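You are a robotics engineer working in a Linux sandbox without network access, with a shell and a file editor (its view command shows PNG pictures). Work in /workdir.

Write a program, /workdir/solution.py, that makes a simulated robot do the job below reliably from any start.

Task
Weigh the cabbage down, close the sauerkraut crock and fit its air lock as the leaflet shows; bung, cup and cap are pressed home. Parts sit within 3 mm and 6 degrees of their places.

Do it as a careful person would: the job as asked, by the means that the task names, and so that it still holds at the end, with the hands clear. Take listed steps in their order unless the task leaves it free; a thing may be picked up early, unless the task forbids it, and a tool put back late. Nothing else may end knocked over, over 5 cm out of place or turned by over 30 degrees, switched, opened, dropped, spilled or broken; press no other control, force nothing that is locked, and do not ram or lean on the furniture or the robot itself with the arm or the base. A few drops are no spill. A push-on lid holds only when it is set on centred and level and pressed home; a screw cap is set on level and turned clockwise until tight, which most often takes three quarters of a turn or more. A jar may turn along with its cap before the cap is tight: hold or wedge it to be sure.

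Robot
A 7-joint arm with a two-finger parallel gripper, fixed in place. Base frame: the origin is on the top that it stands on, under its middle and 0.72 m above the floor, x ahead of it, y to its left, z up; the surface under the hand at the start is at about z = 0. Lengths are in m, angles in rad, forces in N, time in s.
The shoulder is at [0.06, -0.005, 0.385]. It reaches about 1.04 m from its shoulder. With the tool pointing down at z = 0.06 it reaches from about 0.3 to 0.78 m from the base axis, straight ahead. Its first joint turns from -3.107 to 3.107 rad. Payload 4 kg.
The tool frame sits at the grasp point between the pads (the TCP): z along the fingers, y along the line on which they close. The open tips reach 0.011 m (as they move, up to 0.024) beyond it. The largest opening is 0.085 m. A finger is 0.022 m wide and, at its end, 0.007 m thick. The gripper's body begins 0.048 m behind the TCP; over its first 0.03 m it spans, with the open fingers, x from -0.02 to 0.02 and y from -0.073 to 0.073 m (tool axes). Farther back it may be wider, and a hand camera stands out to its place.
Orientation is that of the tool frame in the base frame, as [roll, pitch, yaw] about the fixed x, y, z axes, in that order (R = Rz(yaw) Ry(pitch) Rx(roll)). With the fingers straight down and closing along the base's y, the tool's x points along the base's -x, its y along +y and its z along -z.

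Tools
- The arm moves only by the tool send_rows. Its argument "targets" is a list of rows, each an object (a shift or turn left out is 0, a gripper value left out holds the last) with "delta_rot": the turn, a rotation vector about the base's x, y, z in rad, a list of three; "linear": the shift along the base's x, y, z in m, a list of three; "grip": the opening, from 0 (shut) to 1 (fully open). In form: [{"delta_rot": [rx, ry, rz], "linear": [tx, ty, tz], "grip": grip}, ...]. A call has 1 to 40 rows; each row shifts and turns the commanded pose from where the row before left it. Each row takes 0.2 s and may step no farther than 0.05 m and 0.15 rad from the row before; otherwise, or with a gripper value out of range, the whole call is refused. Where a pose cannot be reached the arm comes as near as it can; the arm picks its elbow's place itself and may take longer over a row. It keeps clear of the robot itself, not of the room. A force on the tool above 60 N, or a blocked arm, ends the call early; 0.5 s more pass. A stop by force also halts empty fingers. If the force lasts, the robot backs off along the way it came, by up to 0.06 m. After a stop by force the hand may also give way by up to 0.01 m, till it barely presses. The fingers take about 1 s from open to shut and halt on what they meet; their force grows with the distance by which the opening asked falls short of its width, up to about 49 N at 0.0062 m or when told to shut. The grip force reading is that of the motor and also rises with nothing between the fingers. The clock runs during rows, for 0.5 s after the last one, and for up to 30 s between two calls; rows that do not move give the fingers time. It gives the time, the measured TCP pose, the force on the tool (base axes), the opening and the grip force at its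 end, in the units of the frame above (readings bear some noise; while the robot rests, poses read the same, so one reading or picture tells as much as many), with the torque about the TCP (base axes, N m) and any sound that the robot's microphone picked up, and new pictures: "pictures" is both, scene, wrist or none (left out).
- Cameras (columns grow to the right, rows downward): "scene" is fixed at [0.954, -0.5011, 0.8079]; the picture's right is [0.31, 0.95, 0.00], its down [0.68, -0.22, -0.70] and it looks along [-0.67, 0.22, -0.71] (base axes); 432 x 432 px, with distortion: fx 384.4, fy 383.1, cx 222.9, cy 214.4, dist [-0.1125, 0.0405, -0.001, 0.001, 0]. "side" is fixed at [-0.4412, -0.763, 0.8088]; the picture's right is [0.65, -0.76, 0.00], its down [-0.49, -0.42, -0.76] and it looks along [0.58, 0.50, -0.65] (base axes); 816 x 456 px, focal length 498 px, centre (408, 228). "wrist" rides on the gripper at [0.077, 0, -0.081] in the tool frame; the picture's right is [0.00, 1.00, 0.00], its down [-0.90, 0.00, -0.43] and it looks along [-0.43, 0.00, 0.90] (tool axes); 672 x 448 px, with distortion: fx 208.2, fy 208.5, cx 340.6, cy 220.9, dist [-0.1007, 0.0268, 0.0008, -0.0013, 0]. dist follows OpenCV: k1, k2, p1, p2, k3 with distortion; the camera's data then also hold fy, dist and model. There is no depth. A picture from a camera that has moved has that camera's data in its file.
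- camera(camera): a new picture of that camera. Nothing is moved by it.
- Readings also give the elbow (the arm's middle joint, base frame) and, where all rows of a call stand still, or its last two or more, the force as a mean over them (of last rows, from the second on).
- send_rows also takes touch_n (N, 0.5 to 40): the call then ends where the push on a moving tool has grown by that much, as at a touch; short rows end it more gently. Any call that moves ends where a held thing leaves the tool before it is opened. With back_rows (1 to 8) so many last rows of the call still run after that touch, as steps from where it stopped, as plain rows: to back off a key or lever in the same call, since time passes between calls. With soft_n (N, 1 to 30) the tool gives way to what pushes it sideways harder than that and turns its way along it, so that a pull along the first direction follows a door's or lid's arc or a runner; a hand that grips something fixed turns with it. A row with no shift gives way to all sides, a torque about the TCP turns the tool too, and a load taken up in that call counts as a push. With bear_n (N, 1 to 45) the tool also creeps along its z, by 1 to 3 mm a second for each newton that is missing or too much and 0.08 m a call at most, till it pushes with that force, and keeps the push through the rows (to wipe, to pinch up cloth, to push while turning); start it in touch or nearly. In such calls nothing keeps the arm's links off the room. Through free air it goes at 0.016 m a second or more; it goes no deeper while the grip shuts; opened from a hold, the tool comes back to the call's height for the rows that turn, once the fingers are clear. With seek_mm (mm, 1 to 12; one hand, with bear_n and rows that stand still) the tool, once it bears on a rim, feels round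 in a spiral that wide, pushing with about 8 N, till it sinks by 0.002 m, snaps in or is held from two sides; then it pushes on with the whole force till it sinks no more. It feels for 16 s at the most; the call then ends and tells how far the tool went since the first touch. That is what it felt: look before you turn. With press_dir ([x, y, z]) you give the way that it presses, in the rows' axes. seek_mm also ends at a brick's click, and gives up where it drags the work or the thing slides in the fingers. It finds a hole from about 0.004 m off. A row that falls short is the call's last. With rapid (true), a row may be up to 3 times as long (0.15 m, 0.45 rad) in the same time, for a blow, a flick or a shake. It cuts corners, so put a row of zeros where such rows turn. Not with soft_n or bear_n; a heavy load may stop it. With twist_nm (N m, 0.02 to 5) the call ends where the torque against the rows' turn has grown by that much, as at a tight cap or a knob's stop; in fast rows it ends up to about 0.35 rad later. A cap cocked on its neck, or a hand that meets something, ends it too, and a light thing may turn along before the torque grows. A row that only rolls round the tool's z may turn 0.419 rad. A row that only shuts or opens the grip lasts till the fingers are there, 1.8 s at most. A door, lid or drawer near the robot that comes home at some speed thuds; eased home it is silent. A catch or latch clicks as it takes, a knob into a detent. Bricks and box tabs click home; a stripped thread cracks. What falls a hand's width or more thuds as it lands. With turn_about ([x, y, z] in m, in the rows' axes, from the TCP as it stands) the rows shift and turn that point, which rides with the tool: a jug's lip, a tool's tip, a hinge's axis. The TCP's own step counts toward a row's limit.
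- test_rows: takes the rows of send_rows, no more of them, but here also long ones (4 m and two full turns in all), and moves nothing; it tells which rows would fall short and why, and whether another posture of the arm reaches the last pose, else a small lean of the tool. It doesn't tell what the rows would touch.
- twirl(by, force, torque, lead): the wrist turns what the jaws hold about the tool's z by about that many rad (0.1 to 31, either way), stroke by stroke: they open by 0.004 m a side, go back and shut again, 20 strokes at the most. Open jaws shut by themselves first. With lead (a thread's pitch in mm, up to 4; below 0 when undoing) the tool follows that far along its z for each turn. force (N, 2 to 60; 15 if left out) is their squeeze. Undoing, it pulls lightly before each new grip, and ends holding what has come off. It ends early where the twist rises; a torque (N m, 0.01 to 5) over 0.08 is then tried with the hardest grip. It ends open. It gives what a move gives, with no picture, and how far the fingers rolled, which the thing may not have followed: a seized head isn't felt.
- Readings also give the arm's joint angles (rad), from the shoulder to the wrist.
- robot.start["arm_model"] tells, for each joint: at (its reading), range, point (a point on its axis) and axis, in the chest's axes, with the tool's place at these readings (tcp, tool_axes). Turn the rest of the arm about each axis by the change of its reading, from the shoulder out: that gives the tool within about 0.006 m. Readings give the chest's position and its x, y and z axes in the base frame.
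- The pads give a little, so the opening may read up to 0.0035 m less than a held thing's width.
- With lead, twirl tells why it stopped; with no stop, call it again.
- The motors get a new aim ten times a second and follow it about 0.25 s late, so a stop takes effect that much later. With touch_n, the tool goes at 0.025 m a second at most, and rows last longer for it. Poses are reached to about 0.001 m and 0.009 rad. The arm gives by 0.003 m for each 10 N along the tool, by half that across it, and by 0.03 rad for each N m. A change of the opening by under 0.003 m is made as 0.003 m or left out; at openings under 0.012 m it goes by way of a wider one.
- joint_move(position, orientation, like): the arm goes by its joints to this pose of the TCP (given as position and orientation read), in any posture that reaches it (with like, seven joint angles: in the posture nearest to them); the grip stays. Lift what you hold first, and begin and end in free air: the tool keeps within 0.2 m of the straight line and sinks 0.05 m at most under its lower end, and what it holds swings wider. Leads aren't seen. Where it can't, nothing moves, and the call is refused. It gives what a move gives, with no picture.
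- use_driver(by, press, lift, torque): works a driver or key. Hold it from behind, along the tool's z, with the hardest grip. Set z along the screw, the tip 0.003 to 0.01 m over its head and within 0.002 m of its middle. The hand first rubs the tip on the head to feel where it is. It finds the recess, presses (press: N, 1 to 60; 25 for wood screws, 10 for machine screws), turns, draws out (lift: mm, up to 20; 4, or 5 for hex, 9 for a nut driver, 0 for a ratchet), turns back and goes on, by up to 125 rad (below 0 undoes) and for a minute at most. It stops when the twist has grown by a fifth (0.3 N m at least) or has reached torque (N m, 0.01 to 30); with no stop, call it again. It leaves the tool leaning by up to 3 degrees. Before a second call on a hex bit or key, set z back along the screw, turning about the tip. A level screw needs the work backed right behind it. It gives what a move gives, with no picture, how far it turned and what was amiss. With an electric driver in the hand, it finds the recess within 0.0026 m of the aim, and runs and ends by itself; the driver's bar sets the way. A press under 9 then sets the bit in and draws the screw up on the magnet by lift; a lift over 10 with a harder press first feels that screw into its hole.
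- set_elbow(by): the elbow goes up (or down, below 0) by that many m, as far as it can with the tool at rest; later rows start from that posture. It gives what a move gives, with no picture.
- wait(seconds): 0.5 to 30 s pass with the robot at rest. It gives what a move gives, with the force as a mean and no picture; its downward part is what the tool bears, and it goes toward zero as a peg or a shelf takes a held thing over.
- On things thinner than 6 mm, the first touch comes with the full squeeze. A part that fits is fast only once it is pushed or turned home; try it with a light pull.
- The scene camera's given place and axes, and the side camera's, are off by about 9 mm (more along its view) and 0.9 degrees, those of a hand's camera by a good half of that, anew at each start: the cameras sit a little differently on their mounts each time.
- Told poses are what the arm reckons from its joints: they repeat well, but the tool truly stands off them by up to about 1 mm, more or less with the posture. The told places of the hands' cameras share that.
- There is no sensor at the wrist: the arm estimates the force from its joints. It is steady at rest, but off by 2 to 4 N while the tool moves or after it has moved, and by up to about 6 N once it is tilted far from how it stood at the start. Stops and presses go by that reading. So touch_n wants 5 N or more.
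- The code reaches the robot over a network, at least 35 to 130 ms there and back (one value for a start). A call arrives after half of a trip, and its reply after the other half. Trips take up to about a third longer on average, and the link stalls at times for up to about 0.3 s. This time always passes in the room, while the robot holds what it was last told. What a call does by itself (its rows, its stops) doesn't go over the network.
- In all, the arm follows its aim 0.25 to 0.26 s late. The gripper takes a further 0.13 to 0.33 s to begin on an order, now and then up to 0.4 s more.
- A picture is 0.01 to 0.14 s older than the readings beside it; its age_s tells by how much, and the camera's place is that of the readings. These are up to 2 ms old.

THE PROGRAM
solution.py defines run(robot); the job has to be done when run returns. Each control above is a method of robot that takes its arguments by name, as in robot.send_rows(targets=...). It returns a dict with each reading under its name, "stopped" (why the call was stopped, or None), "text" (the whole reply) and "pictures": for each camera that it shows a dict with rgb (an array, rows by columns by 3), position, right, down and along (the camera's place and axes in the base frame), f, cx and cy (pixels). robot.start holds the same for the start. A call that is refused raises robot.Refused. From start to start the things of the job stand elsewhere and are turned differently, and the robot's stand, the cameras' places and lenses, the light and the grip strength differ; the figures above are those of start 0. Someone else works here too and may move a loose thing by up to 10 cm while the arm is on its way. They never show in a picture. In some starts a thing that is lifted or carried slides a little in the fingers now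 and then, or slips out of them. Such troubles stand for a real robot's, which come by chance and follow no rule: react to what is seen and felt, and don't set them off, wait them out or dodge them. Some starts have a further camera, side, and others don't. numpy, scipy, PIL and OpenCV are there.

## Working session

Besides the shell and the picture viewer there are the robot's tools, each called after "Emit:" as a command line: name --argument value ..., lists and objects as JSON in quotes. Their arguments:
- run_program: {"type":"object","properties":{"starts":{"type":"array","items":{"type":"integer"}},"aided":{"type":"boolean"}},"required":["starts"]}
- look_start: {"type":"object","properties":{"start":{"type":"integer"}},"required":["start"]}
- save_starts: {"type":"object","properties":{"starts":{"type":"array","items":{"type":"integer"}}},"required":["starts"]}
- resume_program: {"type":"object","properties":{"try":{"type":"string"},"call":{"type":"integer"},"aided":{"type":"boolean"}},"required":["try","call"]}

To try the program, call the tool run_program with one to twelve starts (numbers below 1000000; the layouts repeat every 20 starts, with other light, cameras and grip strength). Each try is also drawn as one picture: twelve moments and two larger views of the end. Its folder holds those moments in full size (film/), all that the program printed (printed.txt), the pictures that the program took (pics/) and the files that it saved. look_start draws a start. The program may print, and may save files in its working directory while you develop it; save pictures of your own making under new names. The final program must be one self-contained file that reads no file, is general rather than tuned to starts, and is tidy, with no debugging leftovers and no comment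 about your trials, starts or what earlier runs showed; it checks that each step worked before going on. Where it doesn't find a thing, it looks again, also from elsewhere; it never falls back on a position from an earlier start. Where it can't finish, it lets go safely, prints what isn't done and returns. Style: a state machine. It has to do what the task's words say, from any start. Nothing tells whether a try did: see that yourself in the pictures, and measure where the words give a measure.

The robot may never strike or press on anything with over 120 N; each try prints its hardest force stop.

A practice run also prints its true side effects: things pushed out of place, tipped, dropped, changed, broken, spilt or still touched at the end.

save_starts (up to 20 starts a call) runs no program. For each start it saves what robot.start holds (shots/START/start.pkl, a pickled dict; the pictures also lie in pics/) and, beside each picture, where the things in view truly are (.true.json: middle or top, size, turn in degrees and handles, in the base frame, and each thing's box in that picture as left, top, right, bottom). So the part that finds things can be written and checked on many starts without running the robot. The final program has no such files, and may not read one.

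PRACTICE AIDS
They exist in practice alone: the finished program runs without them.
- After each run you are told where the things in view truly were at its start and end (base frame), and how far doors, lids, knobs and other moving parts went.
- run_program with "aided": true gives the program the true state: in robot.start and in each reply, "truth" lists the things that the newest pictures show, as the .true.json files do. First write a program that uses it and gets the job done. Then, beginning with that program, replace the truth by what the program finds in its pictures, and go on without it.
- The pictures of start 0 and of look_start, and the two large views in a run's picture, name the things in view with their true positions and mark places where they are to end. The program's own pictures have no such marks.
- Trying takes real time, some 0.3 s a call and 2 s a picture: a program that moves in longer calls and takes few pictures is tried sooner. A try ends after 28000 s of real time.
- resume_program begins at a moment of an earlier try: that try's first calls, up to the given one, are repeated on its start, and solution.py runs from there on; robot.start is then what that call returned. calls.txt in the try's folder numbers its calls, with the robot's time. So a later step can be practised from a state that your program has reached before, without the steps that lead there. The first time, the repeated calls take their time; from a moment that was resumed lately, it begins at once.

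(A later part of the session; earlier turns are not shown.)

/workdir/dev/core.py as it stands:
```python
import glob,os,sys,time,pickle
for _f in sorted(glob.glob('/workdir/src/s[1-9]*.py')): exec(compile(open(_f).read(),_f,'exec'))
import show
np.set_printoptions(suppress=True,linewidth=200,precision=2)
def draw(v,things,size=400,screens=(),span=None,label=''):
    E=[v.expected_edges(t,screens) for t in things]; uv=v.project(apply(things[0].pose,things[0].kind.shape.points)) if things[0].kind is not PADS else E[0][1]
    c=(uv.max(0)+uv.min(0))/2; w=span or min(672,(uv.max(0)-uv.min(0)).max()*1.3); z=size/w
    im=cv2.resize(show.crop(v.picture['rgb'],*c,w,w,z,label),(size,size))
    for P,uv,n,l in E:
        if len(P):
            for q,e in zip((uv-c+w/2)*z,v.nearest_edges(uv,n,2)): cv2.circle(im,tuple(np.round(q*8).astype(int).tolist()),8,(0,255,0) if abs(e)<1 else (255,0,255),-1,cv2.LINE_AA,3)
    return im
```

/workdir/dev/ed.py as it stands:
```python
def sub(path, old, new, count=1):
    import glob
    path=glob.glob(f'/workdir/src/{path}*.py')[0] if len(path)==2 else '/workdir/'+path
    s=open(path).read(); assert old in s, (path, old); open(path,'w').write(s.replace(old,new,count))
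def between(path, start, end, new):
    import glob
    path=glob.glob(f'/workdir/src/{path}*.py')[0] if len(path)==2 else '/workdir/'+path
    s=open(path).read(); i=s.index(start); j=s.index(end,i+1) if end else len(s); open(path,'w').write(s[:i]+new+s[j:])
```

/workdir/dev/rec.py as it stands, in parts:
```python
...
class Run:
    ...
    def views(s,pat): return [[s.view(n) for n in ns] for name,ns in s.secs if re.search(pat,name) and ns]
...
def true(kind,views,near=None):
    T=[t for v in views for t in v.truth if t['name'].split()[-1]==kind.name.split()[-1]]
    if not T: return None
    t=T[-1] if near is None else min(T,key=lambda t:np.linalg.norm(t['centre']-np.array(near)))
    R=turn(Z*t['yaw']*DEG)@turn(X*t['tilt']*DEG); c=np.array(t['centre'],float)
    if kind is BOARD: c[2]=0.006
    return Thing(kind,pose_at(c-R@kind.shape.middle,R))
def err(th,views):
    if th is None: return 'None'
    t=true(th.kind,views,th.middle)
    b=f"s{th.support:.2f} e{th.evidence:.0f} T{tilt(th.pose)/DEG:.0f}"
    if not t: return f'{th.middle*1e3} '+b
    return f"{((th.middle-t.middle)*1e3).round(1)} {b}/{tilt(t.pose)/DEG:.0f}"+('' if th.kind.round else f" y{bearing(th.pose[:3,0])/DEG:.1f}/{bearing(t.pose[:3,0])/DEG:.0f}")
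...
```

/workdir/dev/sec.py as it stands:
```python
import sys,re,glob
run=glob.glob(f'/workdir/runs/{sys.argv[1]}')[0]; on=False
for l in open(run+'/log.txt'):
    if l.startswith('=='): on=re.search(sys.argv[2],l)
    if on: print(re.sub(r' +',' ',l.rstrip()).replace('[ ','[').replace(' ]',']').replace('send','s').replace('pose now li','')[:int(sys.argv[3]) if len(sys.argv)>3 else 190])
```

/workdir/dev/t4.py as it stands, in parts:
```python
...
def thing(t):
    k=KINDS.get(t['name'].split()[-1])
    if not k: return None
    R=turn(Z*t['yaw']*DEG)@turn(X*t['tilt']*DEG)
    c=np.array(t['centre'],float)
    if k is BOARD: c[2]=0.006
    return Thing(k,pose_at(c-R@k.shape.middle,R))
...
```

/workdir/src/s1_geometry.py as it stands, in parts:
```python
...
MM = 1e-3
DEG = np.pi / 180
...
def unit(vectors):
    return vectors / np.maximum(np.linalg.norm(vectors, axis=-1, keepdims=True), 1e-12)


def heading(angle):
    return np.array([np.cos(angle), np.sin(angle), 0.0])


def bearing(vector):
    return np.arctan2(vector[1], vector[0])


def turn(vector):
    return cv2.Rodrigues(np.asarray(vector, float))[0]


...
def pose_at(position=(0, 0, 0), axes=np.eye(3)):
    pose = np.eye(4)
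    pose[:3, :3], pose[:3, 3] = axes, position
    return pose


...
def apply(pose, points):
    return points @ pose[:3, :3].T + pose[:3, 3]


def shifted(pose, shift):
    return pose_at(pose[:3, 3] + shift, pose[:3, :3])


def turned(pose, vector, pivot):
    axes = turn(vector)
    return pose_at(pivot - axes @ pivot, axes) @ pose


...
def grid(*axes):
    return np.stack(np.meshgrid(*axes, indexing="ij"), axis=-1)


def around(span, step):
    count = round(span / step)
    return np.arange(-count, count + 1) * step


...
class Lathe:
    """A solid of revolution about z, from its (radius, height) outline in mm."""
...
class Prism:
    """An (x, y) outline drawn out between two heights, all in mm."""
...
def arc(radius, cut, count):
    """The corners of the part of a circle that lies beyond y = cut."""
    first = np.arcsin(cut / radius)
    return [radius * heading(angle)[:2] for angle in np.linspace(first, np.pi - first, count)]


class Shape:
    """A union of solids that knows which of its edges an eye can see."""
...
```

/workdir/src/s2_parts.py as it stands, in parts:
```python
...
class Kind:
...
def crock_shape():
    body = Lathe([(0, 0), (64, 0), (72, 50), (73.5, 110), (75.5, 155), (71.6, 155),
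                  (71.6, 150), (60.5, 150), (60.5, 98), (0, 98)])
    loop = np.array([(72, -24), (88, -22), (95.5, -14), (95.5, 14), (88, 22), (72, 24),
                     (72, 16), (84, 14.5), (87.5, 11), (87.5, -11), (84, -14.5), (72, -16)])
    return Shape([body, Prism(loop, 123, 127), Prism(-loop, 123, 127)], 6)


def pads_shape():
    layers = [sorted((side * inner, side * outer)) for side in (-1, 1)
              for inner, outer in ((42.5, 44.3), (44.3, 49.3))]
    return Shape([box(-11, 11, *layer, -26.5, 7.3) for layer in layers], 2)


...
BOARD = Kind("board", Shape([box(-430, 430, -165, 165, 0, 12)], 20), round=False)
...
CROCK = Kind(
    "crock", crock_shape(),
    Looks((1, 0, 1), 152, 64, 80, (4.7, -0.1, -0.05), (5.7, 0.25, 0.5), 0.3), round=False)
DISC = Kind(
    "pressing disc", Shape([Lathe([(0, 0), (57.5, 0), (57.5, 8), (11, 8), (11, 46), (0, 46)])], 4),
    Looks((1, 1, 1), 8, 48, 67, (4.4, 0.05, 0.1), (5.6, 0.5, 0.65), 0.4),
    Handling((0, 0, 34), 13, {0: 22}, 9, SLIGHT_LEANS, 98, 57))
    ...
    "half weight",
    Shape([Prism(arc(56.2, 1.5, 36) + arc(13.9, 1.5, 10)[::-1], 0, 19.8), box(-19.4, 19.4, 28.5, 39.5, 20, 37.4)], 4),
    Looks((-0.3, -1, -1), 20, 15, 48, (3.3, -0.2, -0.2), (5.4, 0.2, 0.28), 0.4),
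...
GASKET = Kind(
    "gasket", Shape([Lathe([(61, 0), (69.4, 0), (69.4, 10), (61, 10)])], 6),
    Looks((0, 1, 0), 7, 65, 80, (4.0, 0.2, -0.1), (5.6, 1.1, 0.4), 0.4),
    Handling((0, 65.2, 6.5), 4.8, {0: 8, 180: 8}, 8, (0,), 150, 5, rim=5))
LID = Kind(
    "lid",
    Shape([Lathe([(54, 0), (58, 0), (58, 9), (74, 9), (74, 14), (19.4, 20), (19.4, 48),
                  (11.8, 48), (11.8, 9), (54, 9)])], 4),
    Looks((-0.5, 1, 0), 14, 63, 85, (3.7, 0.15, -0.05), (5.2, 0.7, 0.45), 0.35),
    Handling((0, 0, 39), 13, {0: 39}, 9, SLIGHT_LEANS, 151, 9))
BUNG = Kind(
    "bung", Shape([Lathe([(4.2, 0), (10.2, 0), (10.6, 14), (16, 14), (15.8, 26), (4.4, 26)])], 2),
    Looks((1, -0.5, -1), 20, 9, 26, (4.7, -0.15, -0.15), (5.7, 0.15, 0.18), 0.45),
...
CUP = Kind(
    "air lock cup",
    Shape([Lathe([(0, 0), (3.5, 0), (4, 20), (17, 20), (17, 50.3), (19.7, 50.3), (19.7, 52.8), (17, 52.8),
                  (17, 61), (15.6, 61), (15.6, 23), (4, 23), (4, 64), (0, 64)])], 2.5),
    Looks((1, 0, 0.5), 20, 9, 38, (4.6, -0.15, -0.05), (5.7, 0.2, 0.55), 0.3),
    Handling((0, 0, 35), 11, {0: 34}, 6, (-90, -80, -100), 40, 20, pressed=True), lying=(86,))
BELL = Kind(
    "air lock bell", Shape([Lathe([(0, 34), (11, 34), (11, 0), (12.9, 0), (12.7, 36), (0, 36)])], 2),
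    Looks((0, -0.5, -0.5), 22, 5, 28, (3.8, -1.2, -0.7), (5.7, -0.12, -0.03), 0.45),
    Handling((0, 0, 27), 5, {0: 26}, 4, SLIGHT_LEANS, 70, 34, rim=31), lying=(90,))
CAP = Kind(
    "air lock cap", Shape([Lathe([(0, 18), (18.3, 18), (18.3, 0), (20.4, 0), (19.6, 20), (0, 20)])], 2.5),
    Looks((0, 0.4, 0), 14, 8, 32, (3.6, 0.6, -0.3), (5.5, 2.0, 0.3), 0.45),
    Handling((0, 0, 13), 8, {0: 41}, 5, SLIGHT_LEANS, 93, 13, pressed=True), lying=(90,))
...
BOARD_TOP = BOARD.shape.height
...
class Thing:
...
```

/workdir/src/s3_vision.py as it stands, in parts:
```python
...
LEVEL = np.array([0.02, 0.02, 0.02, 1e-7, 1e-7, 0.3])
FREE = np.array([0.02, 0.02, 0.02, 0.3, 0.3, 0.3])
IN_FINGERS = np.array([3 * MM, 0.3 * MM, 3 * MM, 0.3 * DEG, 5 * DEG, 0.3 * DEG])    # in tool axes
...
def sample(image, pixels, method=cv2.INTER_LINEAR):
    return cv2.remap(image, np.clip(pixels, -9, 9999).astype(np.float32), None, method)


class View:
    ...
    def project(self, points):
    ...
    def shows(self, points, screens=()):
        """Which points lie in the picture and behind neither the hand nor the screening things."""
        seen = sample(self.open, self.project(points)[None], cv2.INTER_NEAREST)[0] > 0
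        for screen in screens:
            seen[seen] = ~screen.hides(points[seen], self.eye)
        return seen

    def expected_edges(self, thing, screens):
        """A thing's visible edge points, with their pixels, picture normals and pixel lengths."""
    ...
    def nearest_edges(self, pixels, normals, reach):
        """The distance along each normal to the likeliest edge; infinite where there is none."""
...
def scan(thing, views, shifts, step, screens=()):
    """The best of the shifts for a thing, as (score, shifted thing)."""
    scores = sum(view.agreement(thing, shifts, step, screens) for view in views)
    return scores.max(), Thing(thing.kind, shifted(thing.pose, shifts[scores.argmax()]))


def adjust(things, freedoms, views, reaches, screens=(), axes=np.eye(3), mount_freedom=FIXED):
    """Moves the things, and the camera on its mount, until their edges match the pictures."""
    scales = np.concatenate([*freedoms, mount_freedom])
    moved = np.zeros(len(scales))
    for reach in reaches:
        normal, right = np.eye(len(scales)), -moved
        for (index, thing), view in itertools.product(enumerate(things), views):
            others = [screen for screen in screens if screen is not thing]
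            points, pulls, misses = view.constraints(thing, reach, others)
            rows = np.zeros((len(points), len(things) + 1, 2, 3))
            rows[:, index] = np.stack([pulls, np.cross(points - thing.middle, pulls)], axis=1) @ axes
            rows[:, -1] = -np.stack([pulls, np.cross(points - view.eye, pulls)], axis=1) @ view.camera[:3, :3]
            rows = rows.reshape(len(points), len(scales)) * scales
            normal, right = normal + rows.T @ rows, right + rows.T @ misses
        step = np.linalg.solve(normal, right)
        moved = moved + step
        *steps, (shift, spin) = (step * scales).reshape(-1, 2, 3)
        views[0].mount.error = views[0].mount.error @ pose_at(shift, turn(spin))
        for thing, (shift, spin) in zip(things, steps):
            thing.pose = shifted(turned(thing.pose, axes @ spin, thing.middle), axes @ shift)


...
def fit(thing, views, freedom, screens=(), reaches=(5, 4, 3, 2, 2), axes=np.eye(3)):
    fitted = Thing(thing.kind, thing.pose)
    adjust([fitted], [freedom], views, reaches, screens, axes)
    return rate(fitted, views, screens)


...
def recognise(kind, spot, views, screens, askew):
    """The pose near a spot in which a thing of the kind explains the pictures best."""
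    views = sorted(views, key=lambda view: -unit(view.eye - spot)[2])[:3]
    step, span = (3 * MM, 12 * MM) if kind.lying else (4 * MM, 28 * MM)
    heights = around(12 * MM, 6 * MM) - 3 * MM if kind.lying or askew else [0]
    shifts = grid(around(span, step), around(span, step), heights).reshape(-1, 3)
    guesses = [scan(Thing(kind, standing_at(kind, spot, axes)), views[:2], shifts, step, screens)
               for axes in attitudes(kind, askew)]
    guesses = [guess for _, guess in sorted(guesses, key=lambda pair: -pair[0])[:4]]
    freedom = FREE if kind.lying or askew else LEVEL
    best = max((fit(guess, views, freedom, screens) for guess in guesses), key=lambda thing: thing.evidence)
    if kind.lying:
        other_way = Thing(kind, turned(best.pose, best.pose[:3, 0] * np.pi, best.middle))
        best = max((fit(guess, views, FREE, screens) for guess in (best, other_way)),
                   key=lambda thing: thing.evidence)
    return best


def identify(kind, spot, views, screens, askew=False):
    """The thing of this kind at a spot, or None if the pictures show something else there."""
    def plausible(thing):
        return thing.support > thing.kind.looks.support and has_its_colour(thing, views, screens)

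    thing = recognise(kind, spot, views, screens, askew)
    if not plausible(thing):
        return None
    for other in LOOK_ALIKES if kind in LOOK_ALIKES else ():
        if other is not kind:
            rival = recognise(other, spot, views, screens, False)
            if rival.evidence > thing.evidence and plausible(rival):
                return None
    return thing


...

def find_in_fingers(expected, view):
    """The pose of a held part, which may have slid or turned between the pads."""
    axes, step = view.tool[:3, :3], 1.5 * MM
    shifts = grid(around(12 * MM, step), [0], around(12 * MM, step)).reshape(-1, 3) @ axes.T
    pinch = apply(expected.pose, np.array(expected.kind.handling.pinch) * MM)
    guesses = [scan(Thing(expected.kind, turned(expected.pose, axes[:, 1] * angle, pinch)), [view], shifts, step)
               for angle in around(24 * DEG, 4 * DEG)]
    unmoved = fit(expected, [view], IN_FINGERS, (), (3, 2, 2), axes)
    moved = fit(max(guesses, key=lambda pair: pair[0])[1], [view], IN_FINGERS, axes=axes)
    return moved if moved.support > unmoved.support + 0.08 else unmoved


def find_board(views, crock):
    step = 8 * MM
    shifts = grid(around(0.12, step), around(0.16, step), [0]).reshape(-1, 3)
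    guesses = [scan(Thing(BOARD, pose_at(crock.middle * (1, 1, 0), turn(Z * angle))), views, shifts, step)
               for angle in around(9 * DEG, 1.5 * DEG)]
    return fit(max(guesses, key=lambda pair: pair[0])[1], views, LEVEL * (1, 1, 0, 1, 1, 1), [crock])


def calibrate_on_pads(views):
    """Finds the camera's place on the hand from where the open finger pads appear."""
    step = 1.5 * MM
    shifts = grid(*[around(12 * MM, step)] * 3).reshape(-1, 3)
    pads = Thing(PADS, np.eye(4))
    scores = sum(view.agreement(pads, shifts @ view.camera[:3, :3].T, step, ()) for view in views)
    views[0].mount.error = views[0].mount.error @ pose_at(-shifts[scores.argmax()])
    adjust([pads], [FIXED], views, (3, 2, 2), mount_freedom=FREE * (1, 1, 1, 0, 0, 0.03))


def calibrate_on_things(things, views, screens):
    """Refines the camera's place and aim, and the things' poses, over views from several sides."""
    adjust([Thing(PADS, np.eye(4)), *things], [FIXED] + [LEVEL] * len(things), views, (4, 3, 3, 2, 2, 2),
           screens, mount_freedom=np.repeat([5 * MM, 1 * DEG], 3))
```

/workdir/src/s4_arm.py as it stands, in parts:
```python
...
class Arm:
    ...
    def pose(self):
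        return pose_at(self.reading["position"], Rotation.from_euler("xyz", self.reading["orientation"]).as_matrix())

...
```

View /workdir/v/a.png

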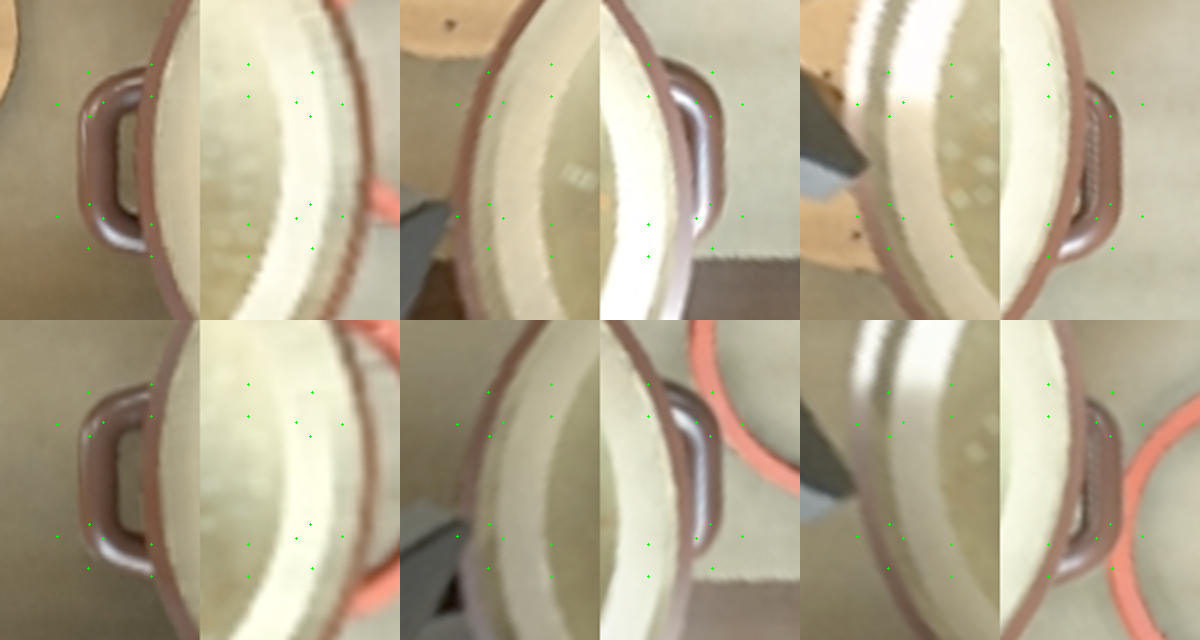

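```bash
cd /workdir/dev && python3 - <<'EOF'
from rec import *
D=[]
for n in ('007_start1','007_start4','007_start0','007_start9','007_start7'):
    R=Run(n); V=R.views('SURVEY')[0][-3:]; c=fit(true(CROCK,V),V,LEVEL*(1,1,1,1,1,0),(),(3,2,2)); D.append((V,c))
def mkh(z,xo,yo,t,r):
    def half(xo,yo,r): return [(72,-yo)]+[(xo-r+r*np.sin(a*DEG),-yo+1.5+r-r*np.cos(a*DEG)) for a in (15,52,90)]
    o=half(xo,yo,r); i=half(xo-t,yo-t,max(2,r-t))
    loop=np.array(o+[(x,-y) for x,y in o[::-1]]+[(x,-y) for x,y in i]+i[::-1])
    return Kind('h',Shape([Prism(loop,z-0.5,z+0.5),Prism(-loop,z-0.5,z+0.5)],3),round=False),loop
def score(p):
    k,_=mkh(*p); s=0;n=0
    for V,c in D:
        for v in V:
            P,uv,nn,l=v.expected_edges(Thing(k,c.pose),[c])
            if len(P): s+=np.exp(-(v.nearest_edges(uv,nn,3)/1.0)**2).sum(); n+=len(P)
    return s/n
p=np.array([117,92,24,9,13.]);b=score(p);print(b)
for st in (3,1.5,1.5,0.7,0.7):
    for i in range(5):
        for d in (-st,st):
            q=p.copy();q[i]+=d;s=score(q)
            if s>b:p,b=q,s
    print(p,b)
k,loop=mkh(*p);print(loop.round(1).tolist())
for V,c in D:
    h=fit(Thing(k,pose_at(c.pose[:3,3])),V,LEVEL*(0,0,0,0,0,1),[c]); print(bearing(h.pose[:3,0])/DEG,bearing(c.pose[:3,0])/DEG,h.support)
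EOF
```

```text
0.5357442153097981
[117.  92.  24.   9.  13.] 0.5357442153097981
[118.5  92.   24.    9.   13. ] 0.5368590287038214
[118.5  92.   24.    9.   13. ] 0.5368590287038214
[117.8  92.   24.    8.3  13. ] 0.5437169771182221
[117.1  92.   24.7   8.3  13.7] 0.5623710507750577
[[72.0, -24.7], [81.8, -22.7], [89.1, -17.9], [92.0, -9.5], [92.0, 9.5], [89.1, 17.9], [81.8, 22.7], [72.0, 24.7], [72.0, 16.4], [79.7, 14.7], [82.6, 12.8], [83.7, 9.5], [83.7, -9.5], [82.6, -12.8], [79.7, -14.7], [72.0, -16.4]]
1.9521782422535294 2.0 0.6655661195782643
-0.7856507445494748 -1.0 0.5752196121411295
0.8510948354428147 1.0 0.4480183291780631
-0.1463941813409141 2.482661558409987e-24 0.4559491992282751
-0.8220870992957585 -1.0 0.6333917285058388
```

```bash
cd /workdir/dev && cat > hist.py <<'EOF'
from rec import *
# true offsets of fitted parts from the crock axis at each inspection
for d in sys.argv[1:]:
  for d in sorted(glob.glob('/workdir/runs/'+d)):
    R=Run(os.path.basename(d)); out=[]
    for name,ns in R.secs:
        if name.startswith('INSPECT') and ns and name.split()[-1] not in ('disc','weight'):
            T={t['name'].split()[-1]:np.array(t['centre'])*1e3 for n in ns for t in R.calls[n][2]['truth']}; c=T['crock']
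            f=lambda k,b:f'{k[0]}{T[k][0]-b[0]:.0f},{T[k][1]-b[1]:.0f}' if k in T and T[k][2]>150 else ''
            out.append(f"{name.split()[-1]}: c{c[0]:.0f},{c[1]:.0f} {f('gasket',c)} {f('lid',c)} {f('bell',T.get('cup',c))}".strip())
    print(R.name,' | '.join(out))
EOF
python3 hist.py 007_start[0479]; python3 sec.py 007_start4 'INSERT (lid|.*bell)' 150 | grep -v "grip\|->.*cpu"; python3 sec.py 007_start9 '(CARRY|INSERT) (.*bell)' 170 | grep -v "grip\|->.*cpu"; grep -h "bear_n" ../runs/007_start[0479]/log.txt | sed 's/  */ /g' | awk '{print $7,$8,$NF}' | tr '\n' ';'; grep -h board ../runs/007*/log.txt | cut -c1-100
```

```text
007_start0 gasket: c142,-225 g1,-1 | lid: c142,-225 g0,2 l-1,1 | bung: c142,-225 g0,1 l-1,0 | cup: c142,-225 g0,2 l-1,1 | bell: c142,-225 g0,1 l0,-1 b0,-2 | cap: c142,-225 g0,0 l0,-1 b0,-2
007_start4 gasket: c165,-220 g0,-2 | lid: c165,-220 g1,-1 l1,-1 | bung: c165,-221 g1,-1 l1,0 | cup: c165,-221 g1,-1 l2,0 | bell: c165,-221 g1,-1 l2,0 b1,-2 | cap: c166,-221 g1,1 l2,2 b0,-2
007_start7 gasket: c153,-215 g0,-1 | lid: c153,-215 g0,-1 l0,0 | bung: c153,-216 g0,0 l1,0 | cup: c153,-216 g0,0 l0,0 | bell: c153,-216 g0,0 l0,0 b1,1 | cap: c153,-216 g0,0 l0,0 b1,1
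007_start9 gasket: c141,-221 g0,0 | lid: c141,-221 g0,0 l0,0 | bung: c141,-221 g0,0 l0,0 | cup: c141,-221 g0,0 l0,0 | bell: c141,-221 g0,0 l0,0 b1,-3 | cap: c141,-221 g0,0 l0,0 b1,-3
== INSERT lid
 #132 t281 s4 [0.3 -0.4 -15.] {'touch_n': 8} -> [166.3 -221.9 224.4] F[0.4 0.8 -4.3] g37.5/47
 #133 t282 s2 [0.3 -0.3 -8.4] {'touch_n': 8} -> [166.9 -222.1 217.1] F[-0.1 1.4 -4.2] g37.5/47 row 2: TOUCH pos {'stopped in row 2': 'the force on the
 #134 t285 s6 [0. 0. 0.] {'bear_n': 10, 'seek_mm': 4} -> [166.9 -221.7 211.1] F[-0.1 -0.1 -2.9] g37.5/47 row 6: it sank and bears again, or is held fr
 #135 t286 s4 [0. 0. -6.1] {'touch_n': 8} -> [167. -221.8 211.1] F[0.4 -0.7 -3.5] g37.5/47 row 3: TOUCH pos {'stopped in row 3': 'the force on the too
 #137 t288 s2 [0. 0. 41.3] -> [167.1 -221.7 252.3] F[0.6 1.3 -0.3] g53.2/0
== INSERT air lock bell
 #245 t485 s4 [0.4 -0.7 -15.5] {'touch_n': 8} -> [168.5 -224.4 321.7] F[-0.9 0.4 -2.2] g25.3/18
 #246 t486 s1 [-0.1 0.5 0.2] -> [169. -223.6 321.7] F[-0.1 0.4 -1.2] g25.3/18
 #247 t487 s1 [-0.4 -0. 0.2] -> [167.9 -223.3 322.] F[0.3 1.2 0.3] g25.3/18
 #248 t487 s1 [0.3 -0.3 -0.] -> [168.1 -223.4 321.8] F[0.5 1. -1.3] g25.3/18
 #249 t489 s7 [0.3 -0.3 -29.1] {'touch_n': 8} -> [168.3 -223.3 292.9] F[-1.4 2.7 -0.3] g25.3/19
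 #250 t491 s6 [0.1 -0.4 -11.2] {'touch_n': 8} -> [168.1 -223.3 287.5] F[0.3 2.4 -0.4] g25.3/18 row 5: TOUCH pos {'stopped in row 5': 'the force on the
 #252 t494 s2 [0. 0. 28.4] -> [168.3 -224.5 315.5] F[0.7 0.3 -1.8] g40.0/0
== CARRY air lock bell
 #268 t548 s22 [-427.5 59.1 274.9] -> [142.4 -221.5 330.7] F[-0.8 -1. 1.5] g25.1/19 q[-1.8 -0.1 -0.6 2.2 -0. 1. -0.]
 #269 t549 s1 [0. 0. 0.] {'pictures': 'wrist'} -> [142.5 -221.5 330.6] F[-0.8 -1. 1.6] g25.1/19
 inhand bell [142. -220.1 301.5] T1.4 y-74.8 s0.84 e125 ERR [-1. 1.9 -2.5] T0 y-99.0 | moved [-1.4 -0. 1.6] [0. 1.3 -0.] | plan [-0.6 0.6 -0.8] T0 y-99.0
 #270 t551 s6 [-0.4 -2.2 2.2] -> [141.7 -223. 333.1] F[-1.3 -1.1 1.3] g25.1/19
== INSERT air lock bell
 #271 t552 s4 [0.4 -0.7 -15.3] {'touch_n': 8} -> [141.8 -224. 317.6] F[-0.8 -2.2 1.6] g25.1/18
 #272 t554 s6 [0.3 0.3 -26.2] {'touch_n': 8} -> [143. -224. 291.1] F[0.1 -1.6 1.3] g25.1/18
 #273 t555 s1 [-0.6 0.2 0.2] -> [141.9 -223.6 291.3] F[0.1 -1.5 1.2] g25.1/19
 #274 t556 s6 [0.2 -0.1 -10.9] {'touch_n': 8} -> [141.9 -224.1 287.2] F[0.3 0.6 2.5] g25.1/19 row 5: TOUCH pos {'stopped in row 5': 'the force on the tool changed by as m
 #276 t559 s2 [0. 0. 31.2] -> [142.2 -223. 319.2] F[-0.6 -0.3 0.4] g39.7/0
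{'bear_n': 25} g31.7/49;{'bear_n': 25} g0.0/38;{'bear_n': 35} 'snap'};{'bear_n': 10, th'};{'bear_n': 25} 'snap'};{'bear_n': 25} g40.3/29;{'bear_n': 25} 'snap'};{'bear_n': 10, th'};{'bear_n': 25} g29.5/47;{'bear_n': 25} g0.0/38;{'bear_n': 35} g0.0/38;{'bear_n': 45} 'snap'};{'bear_n': 25} 'snap'};{'bear_n': 25} 'snap'};{'bear_n': 25} g29.5/47;{'bear_n': 25} g0.0/37;{'bear_n': 35} 'snap'};{'bear_n': 25} g34.1/28;{'bear_n': 25} g0.0/37;{'bear_n': 35} 'snap'};{'bear_n': 10, th'};{'bear_n': 25} 'snap'};{'bear_n': 25} g32.1/49;{'bear_n': 25} g0.0/39;{'bear_n': 35} g0.0/39;{'bear_n': 45} 'snap'};{'bear_n': 25} g33.5/29;{'bear_n': 25} g0.0/39;{'bear_n': 35} 'snap'};{'bear_n': 25} 'snap'}; survey board [ 140.9 -295.5    6. ] T0.0 y0.3 s0.58 e1350 ERR [ -1.1   4.5 -11. ] T0 y1.0
 survey board [ 279.1 -294.4    6. ] T0.0 y1.9 s0.55 e1206 ERR [109.1   4.6 -11. ] T0 y2.0
 survey board [ 149.9 -331.1    6. ] T0.0 y0.0 s0.60 e1564 ERR [ -0.1 -20.1 -11. ] T0 y1.0
 survey board [ 149.9 -331.1    6. ] T0.0 y0.0 s0.60 e1564 ERR [ -0.1 -20.1 -11. ] T0 y1.0
 survey board [ 149.9 -331.1    6. ] T0.0 y0.0 s0.60 e1564 ERR [ -0.1 -20.1 -11. ] T0 y1.0
 survey board [ 163.7 -330.8    6. ] T0.0 y-0.0 s0.65 e1839 ERR [ -0.3 -35.8 -11. ] T0 y-1.0
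 survey board [ 150.7 -289.2    6. ] T0.0 y-0.9 s0.75 e2356 ERR [ -1.3   0.8 -11. ] T0 y-1.0
 survey board [ 142.3 -297.5    6. ] T0.0 y0.5 s0.66 e1820 ERR [  0.3  -1.5 -11. ] T0 y0.0
```

```bash
cd /workdir/dev && python3 - <<'EOF'
from ed import *
between('s2','    body = Lathe([(0, 0), (64, 0)','def pads_shape','''    body = Lathe([(0, 0), (64, 0), (72, 50), (73.5, 110), (75.5, 155), (71.8, 155),
                  (71.8, 149.3), (60.3, 150), (60.3, 98), (0, 98)])
    outer = np.array([(72, 24.7), (81.8, 22.7), (89.1, 17.9), (92, 9.5)])
    inner = np.array([(72, 16.4), (79.7, 14.7), (82.6, 12.8), (83.7, 9.5)])
    handle = np.vstack([outer * (1, -1), outer[::-1], inner, inner[::-1] * (1, -1)])
    return Shape([body, Prism(handle, 116.3, 117.7), Prism(-handle, 116.3, 117.7)], 6)


''')
sub('s2','arc(56.2, 1.5, 36)','arc(55.9, 1.5, 36)')
sub('s2','(16, 14), (15.8, 26)','(15.9, 14), (15.5, 26)')
sub('s2','''[(0, 0), (3.5, 0), (4, 20), (17, 20), (17, 50.3), (19.7, 50.3), (19.7, 52.8), (17, 52.8),
                  (17, 61), (15.6, 61), (15.6, 23), (4, 23), (4, 64), (0, 64)]''','''[(0, 0), (2.6, 0), (3.5, 2), (3.9, 20), (16.8, 20), (16.8, 50), (19.8, 50), (19.8, 53), (16.8, 53),
                  (16.4, 60.3), (15, 60.3), (15, 23), (3.6, 23), (3.6, 64), (0, 64)]''')
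sub('s2','''"air lock bell", Shape([Lathe([(0, 34), (11, 34), (11, 0), (12.9, 0), (12.7, 36), (0, 36)])], 2),''','''"air lock bell",
    Shape([Lathe([(0, 34), (10.3, 34), (10.3, 0), (12.4, 0), (12.9, 2), (12.9, 34), (12.1, 36), (0, 36)])], 2),''')
sub('s2','''"air lock cap", Shape([Lathe([(0, 18), (18.3, 18), (18.3, 0), (20.4, 0), (19.6, 20), (0, 20)])], 2.5),''','''"air lock cap",
    Shape([Lathe([(0, 18), (17.7, 18), (17.7, 0), (20.3, 0), (20.3, 17.8), (19.3, 20), (0, 20)])], 2.5),''')
sub('s1','def turn(vector)','''def level(vector):
    return vector * np.array([1, 1, 0])


def sideways(first, second):
    return np.linalg.norm(level(first - second))


def turn(vector)''')
between('s3','def find_in_fingers','def calibrate_on_pads','''def find_in_fingers(expected, view):
    """A held part as the picture shows it; its pose is the expected one unless it has clearly slid or turned."""
    kind, axes, step = expected.kind, view.tool[:3, :3], 1.5 * MM
    shifts = grid(around(12 * MM, step), [0], around(15 * MM, step)).reshape(-1, 3) @ axes.T
    pinch = apply(expected.pose, np.array(kind.handling.pinch) * MM)
    guesses = [scan(Thing(kind, turned(expected.pose, axes[:, 1] * angle, pinch)), [view], shifts, step)
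               for angle in around(40 * DEG, 4 * DEG)]
    near = fit(expected, [view], IN_FINGERS, (), (3, 2, 2), axes)
    far = max((fit(guess, [view], IN_FINGERS, axes=axes) for guess in best_of(guesses, 3)), key=evidence_for)
    seen = far if far.support > near.support + 0.08 and far.evidence > near.evidence else near
    moves = apply(seen.pose, kind.shape.points) - apply(expected.pose, kind.shape.points)
    if np.linalg.norm(np.cross(moves, unit(expected.middle - view.eye)), axis=1).mean() < 1.5 * MM:
        seen.pose = expected.pose
    return seen


def find_board(views, things):
    """The board's pose, from the extent of the colour that lies round the things on it."""
    cell, centre = 5 * MM, level(things[0].middle)
    ring = np.array([heading(angle * DEG) for angle in range(0, 360, 10)])
    beside = np.vstack([level(thing.middle) + (thing.kind.shape.radius + 0.02) * ring for thing in things])
    beside += BOARD_TOP * Z
    usual = np.median(np.vstack([sample(view.colour, view.project(beside)[None])[0, view.shows(beside, things)]
                                 for view in views]), axis=0)
    likeness = [(np.exp(-(((view.colour - usual) / (0.6, 0.07, 0.15)) ** 2).sum(2)) - 0.3) * view.open
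                for view in views]
    rows, columns = np.round(np.ptp(BOARD.shape.points, axis=0)[:2] / cell).astype(int)
    guesses = []
    for angle in around(8 * DEG, DEG):
        places = centre + grid(around(0.6, cell), around(0.35, cell), [BOARD_TOP])[:, :, 0] @ turn(Z * angle).T
        votes = sum(sample(like, view.project(places)) * unit(view.eye - places)[..., 2] ** 4
                    for like, view in zip(likeness, views))
        totals = cv2.blur(np.tanh(4 * votes), (int(columns) + 1, int(rows) + 1), borderType=cv2.BORDER_CONSTANT)
        place = level(places.reshape(-1, 3)[totals.argmax()])
        shifts = grid(around(3 * cell, cell / 2), around(3 * cell, cell / 2), [0]).reshape(-1, 3)
        guesses.append((totals.max(), scan(Thing(BOARD, pose_at(place, turn(Z * angle))), views, shifts, cell)[1]))
    return max((fit(guess, views, ON_FLOOR, things) for guess in best_of(guesses, 4)), key=evidence_for)


''')
sub('s3','FREE = np.array','ON_FLOOR = np.array([0.02, 0.02, 1e-7, 1e-7, 1e-7, 0.3])\nFREE = np.array')
sub('s3','def adjust(','''def best_of(scored, count):
    return [thing for _, thing in sorted(scored, key=lambda pair: -pair[0])[:count]]


def evidence_for(thing):
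    return thing.evidence


def adjust(''')
between('s3','    guesses = [guess for _, guess in sorted(guesses','def identify','''    freedom = FREE if kind.lying or askew else LEVEL
    best = max((fit(guess, views, freedom, screens) for guess in best_of(guesses, 4)), key=evidence_for)
    return either_way(best, views, screens) if kind.lying else best


def either_way(thing, views, screens):
    """The thing fitted as it is or turned end for end, whichever the pictures bear out better."""
    other_way = Thing(thing.kind, turned(thing.pose, thing.pose[:3, 0] * np.pi, thing.middle))
    return max((fit(guess, views, FREE, screens) for guess in (thing, other_way)), key=evidence_for)


''')
EOF
cat > t6.py <<'EOF'
from rec import *
for d in sorted(glob.glob('/workdir/runs/'+sys.argv[1])):
    R=Run(os.path.basename(d)); V=R.views('SURVEY')[0]; S=V[:4]
    T=[true(k,S) for k in (CROCK,LID,DISC,GASKET)]; t0=time.time()
    print(R.name,'board',err(find_board(S,T),S),round(time.time()-t0,1),'crock',err(recognise(CROCK,T[0].pose[:3,3],V[4:],(),False),S))
    for V in R.views('INSPECT.*(lid|cup|cap)')[-3:]:
        c=true(CROCK,V); sc=[t for t in (true(k,V) for k in (GASKET,LID,CUP,CAP)) if t]
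        print('   crock under lid',[err(fit(Thing(CROCK,shifted(c.pose,s)),V,ON_FLOOR,sc),V) for s in (0*X,0.003*X,-0.003*Y)])
EOF
python3 t6.py '00[67]_*'
```

```text
006_start3 board [-458.     1.3   -0. ] s0.33 e-25 T0/0 y0.0/0 0.9 crock [ 0.9 -0.3 -0.5] s0.85 e5538 T0/0 y0.0/0
   crock under lid ['[ 0.1  0.1 -0. ] s0.73 e324 T0/0 y-1.9/-2', '[ 2.7  0.2 -0. ] s0.44 e90 T0/0 y-1.2/-2', '[ 0.1  0.  -0. ] s0.73 e321 T0/0 y-1.9/-2']
   crock under lid ['[0.1 0.4 0. ] s0.70 e268 T0/0 y-2.0/-2', '[3.6 1.5 0. ] s0.50 e144 T0/0 y-2.2/-2', '[ 0.1  0.3 -0. ] s0.70 e270 T0/0 y-2.0/-2']
   crock under lid ['[ 0.2  0.3 -0. ] s0.70 e286 T0/0 y-2.1/-2', '[ 1.6  0.6 -0. ] s0.51 e143 T0/0 y-1.4/-2', '[ 0.2  0.2 -0. ] s0.71 e301 T0/0 y-2.2/-2']
007_start0 board [-493.6    2.    -0. ] s0.27 e-263 T0/0 y0.2/1 0.8 crock [-0.5  0.9  0.7] s0.84 e4566 T0/0 y-179.8/1
   crock under lid ['[-0.8  1.4 -0. ] s0.67 e304 T0/0 y0.0/1', '[ 2.3  1.  -0. ] s0.47 e147 T0/0 y0.3/1', '[-0.9 -0.8 -0. ] s0.35 e30 T0/0 y1.3/1']
   crock under lid ['[-0.8  2.  -0. ] s0.78 e329 T0/0 y-0.2/1', '[ 2.9  1.4 -0. ] s0.47 e135 T0/0 y-0.1/1', '[-0.8  0.8 -0. ] s0.68 e270 T0/0 y0.6/1']
   crock under lid ['[-1.   1.9  0. ] s0.69 e260 T0/0 y-0.2/1', '[ 2.8  0.9 -0. ] s0.43 e70 T0/0 y0.6/1', '[-0.9  1.  -0. ] s0.68 e243 T0/0 y0.4/1']
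007_start1 board [-500.   -19.7   -0. ] s0.31 e-75 T0/0 y2.5/2 0.6 crock [-0.  -0.  -0.8] s0.84 e4899 T0/0 y0.8/2
   crock under lid ['[-0.3  0.3 -0. ] s0.77 e294 T0/0 y-4.0/-4', '[ 3.4  0.  -0. ] s0.51 e204 T0/0 y-3.3/-4', '[-0.4 -1.1 -0. ] s0.62 e227 T0/0 y-4.0/-4']
   crock under lid ['[-0.5 -0.5 -0. ] s0.79 e415 T0/0 y-3.6/-4', '[ 3.6  1.1 -0. ] s0.43 e112 T0/0 y-4.2/-4', '[-0.5 -0.5 -0. ] s0.79 e417 T0/0 y-3.9/-4']
   crock under lid ['[-0.6  0.4 -0. ] s0.75 e328 T0/0 y-3.8/-4', '[ 2.9 -0.3 -0. ] s0.49 e156 T0/0 y-3.0/-4', '[-0.3 -0.2 -0. ] s0.68 e286 T0/0 y-4.1/-4']
007_start2 board [-486.8   -7.2   -0. ] s0.38 e214 T0/0 y1.0/1 0.8 crock [ 0.4  0.  -0.6] s0.85 e4990 T0/0 y0.8/1
   crock under lid ['[ 0.5 -0.7 -0. ] s0.81 e496 T0/0 y0.2/0', '[ 2.9  1.2 -0. ] s0.45 e116 T0/0 y-0.3/0', '[ 0.5 -0.9 -0. ] s0.83 e535 T0/0 y0.2/0']
   crock under lid ['[ 0.5 -0.6 -0. ] s0.75 e377 T0/0 y0.1/0', '[ 2.5 -0.1 -0. ] s0.42 e80 T0/0 y0.6/0', '[ 0.6 -1.   0. ] s0.75 e383 T0/0 y-0.1/0']
   crock under lid ['[ 0.4 -0.9  0. ] s0.79 e357 T0/0 y0.2/0', '[ 0.7 -0.9  0. ] s0.78 e351 T0/0 y0.5/0', '[ 0.4 -1.1  0. ] s0.78 e357 T0/0 y0.1/0']
007_start4 board [-422.2    6.8   -0. ] s0.38 e203 T0/0 y-0.8/-1 0.9 crock [ 0.1 -0.5 -0.5] s0.86 e4791 T0/0 y-0.5/-1
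   crock under lid ['[-0.   0.2 -0. ] s0.69 e292 T0/0 y-1.4/-1', '[ 2.3  0.3 -0. ] s0.34 e13 T0/0 y-0.6/-1', '[ 0.2 -0.2 -0. ] s0.71 e309 T0/0 y-1.4/-1']
   crock under lid ['[-0.1  0.9 -0. ] s0.70 e211 T0/0 y-1.1/-1', '[ 3.2  1.1 -0. ] s0.43 e72 T0/0 y-0.6/-1', '[-0.3  0.4 -0. ] s0.65 e187 T0/0 y-1.4/-1']
   crock under lid ['[-0.3 -0.1  0. ] s0.82 e452 T0/0 y0.1/0', '[ 2.7 -0.  -0. ] s0.46 e111 T0/0 y0.6/0', '[-0.2 -0.3  0. ] s0.83 e463 T0/0 y-0.1/0']
007_start7 board [-312.7    5.4   -0. ] s0.43 e496 T0/0 y-0.8/-1 0.9 crock [-0.1 -0.2 -0.7] s0.87 e5545 T0/0 y-0.7/-1
   crock under lid ['[-0.4 -0.2  0. ] s0.75 e372 T0/0 y-1.0/-1', '[ 2.8 -0.   0. ] s0.50 e181 T0/0 y-0.5/-1', '[-0.2 -0.5 -0. ] s0.78 e408 T0/0 y-1.2/-1']
   crock under lid ['[-0.3  0.9  0. ] s0.77 e330 T0/0 y-1.0/-1', '[ 3.   1.3 -0. ] s0.45 e90 T0/0 y-0.7/-1', '[-0.3  0.7 -0. ] s0.79 e340 T0/0 y-1.3/-1']
   crock under lid ['[-0.2  0.9  0. ] s0.77 e329 T0/0 y-1.2/-1', '[ 2.6  1.2 -0. ] s0.41 e61 T0/0 y-0.7/-1', '[-0.2  0.7  0. ] s0.79 e343 T0/0 y-1.3/-1']
007_start9 board [-470.   -6.   -0.] s0.37 e148 T0/0 y0.6/0 0.8 crock [-0.   0.2 -1.2] s0.73 e3737 T0/0 y1.3/0
   crock under lid ['[ 0.3 -0.4 -0. ] s0.67 e319 T0/0 y1.0/0', '[ 2.6 -0.4 -0. ] s0.54 e223 T0/0 y0.8/0', '[ 0.  -0.9 -0. ] s0.64 e289 T0/0 y0.2/0']
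   crock under lid ['[ 0.7 -0.1  0. ] s0.69 e285 T0/0 y1.1/0', '[ 2.3 -0.5  0. ] s0.65 e281 T0/0 y1.8/0', '[-0.1 -1.3 -0. ] s0.63 e253 T0/0 y0.0/0']
   crock under lid ['[ 0.4 -0.3  0. ] s0.66 e260 T0/0 y1.0/0', '[ 2.1 -0.6  0. ] s0.67 e293 T0/0 y1.7/0', '[ 0.3 -1.5 -0. ] s0.63 e247 T0/0 y0.2/0']
```

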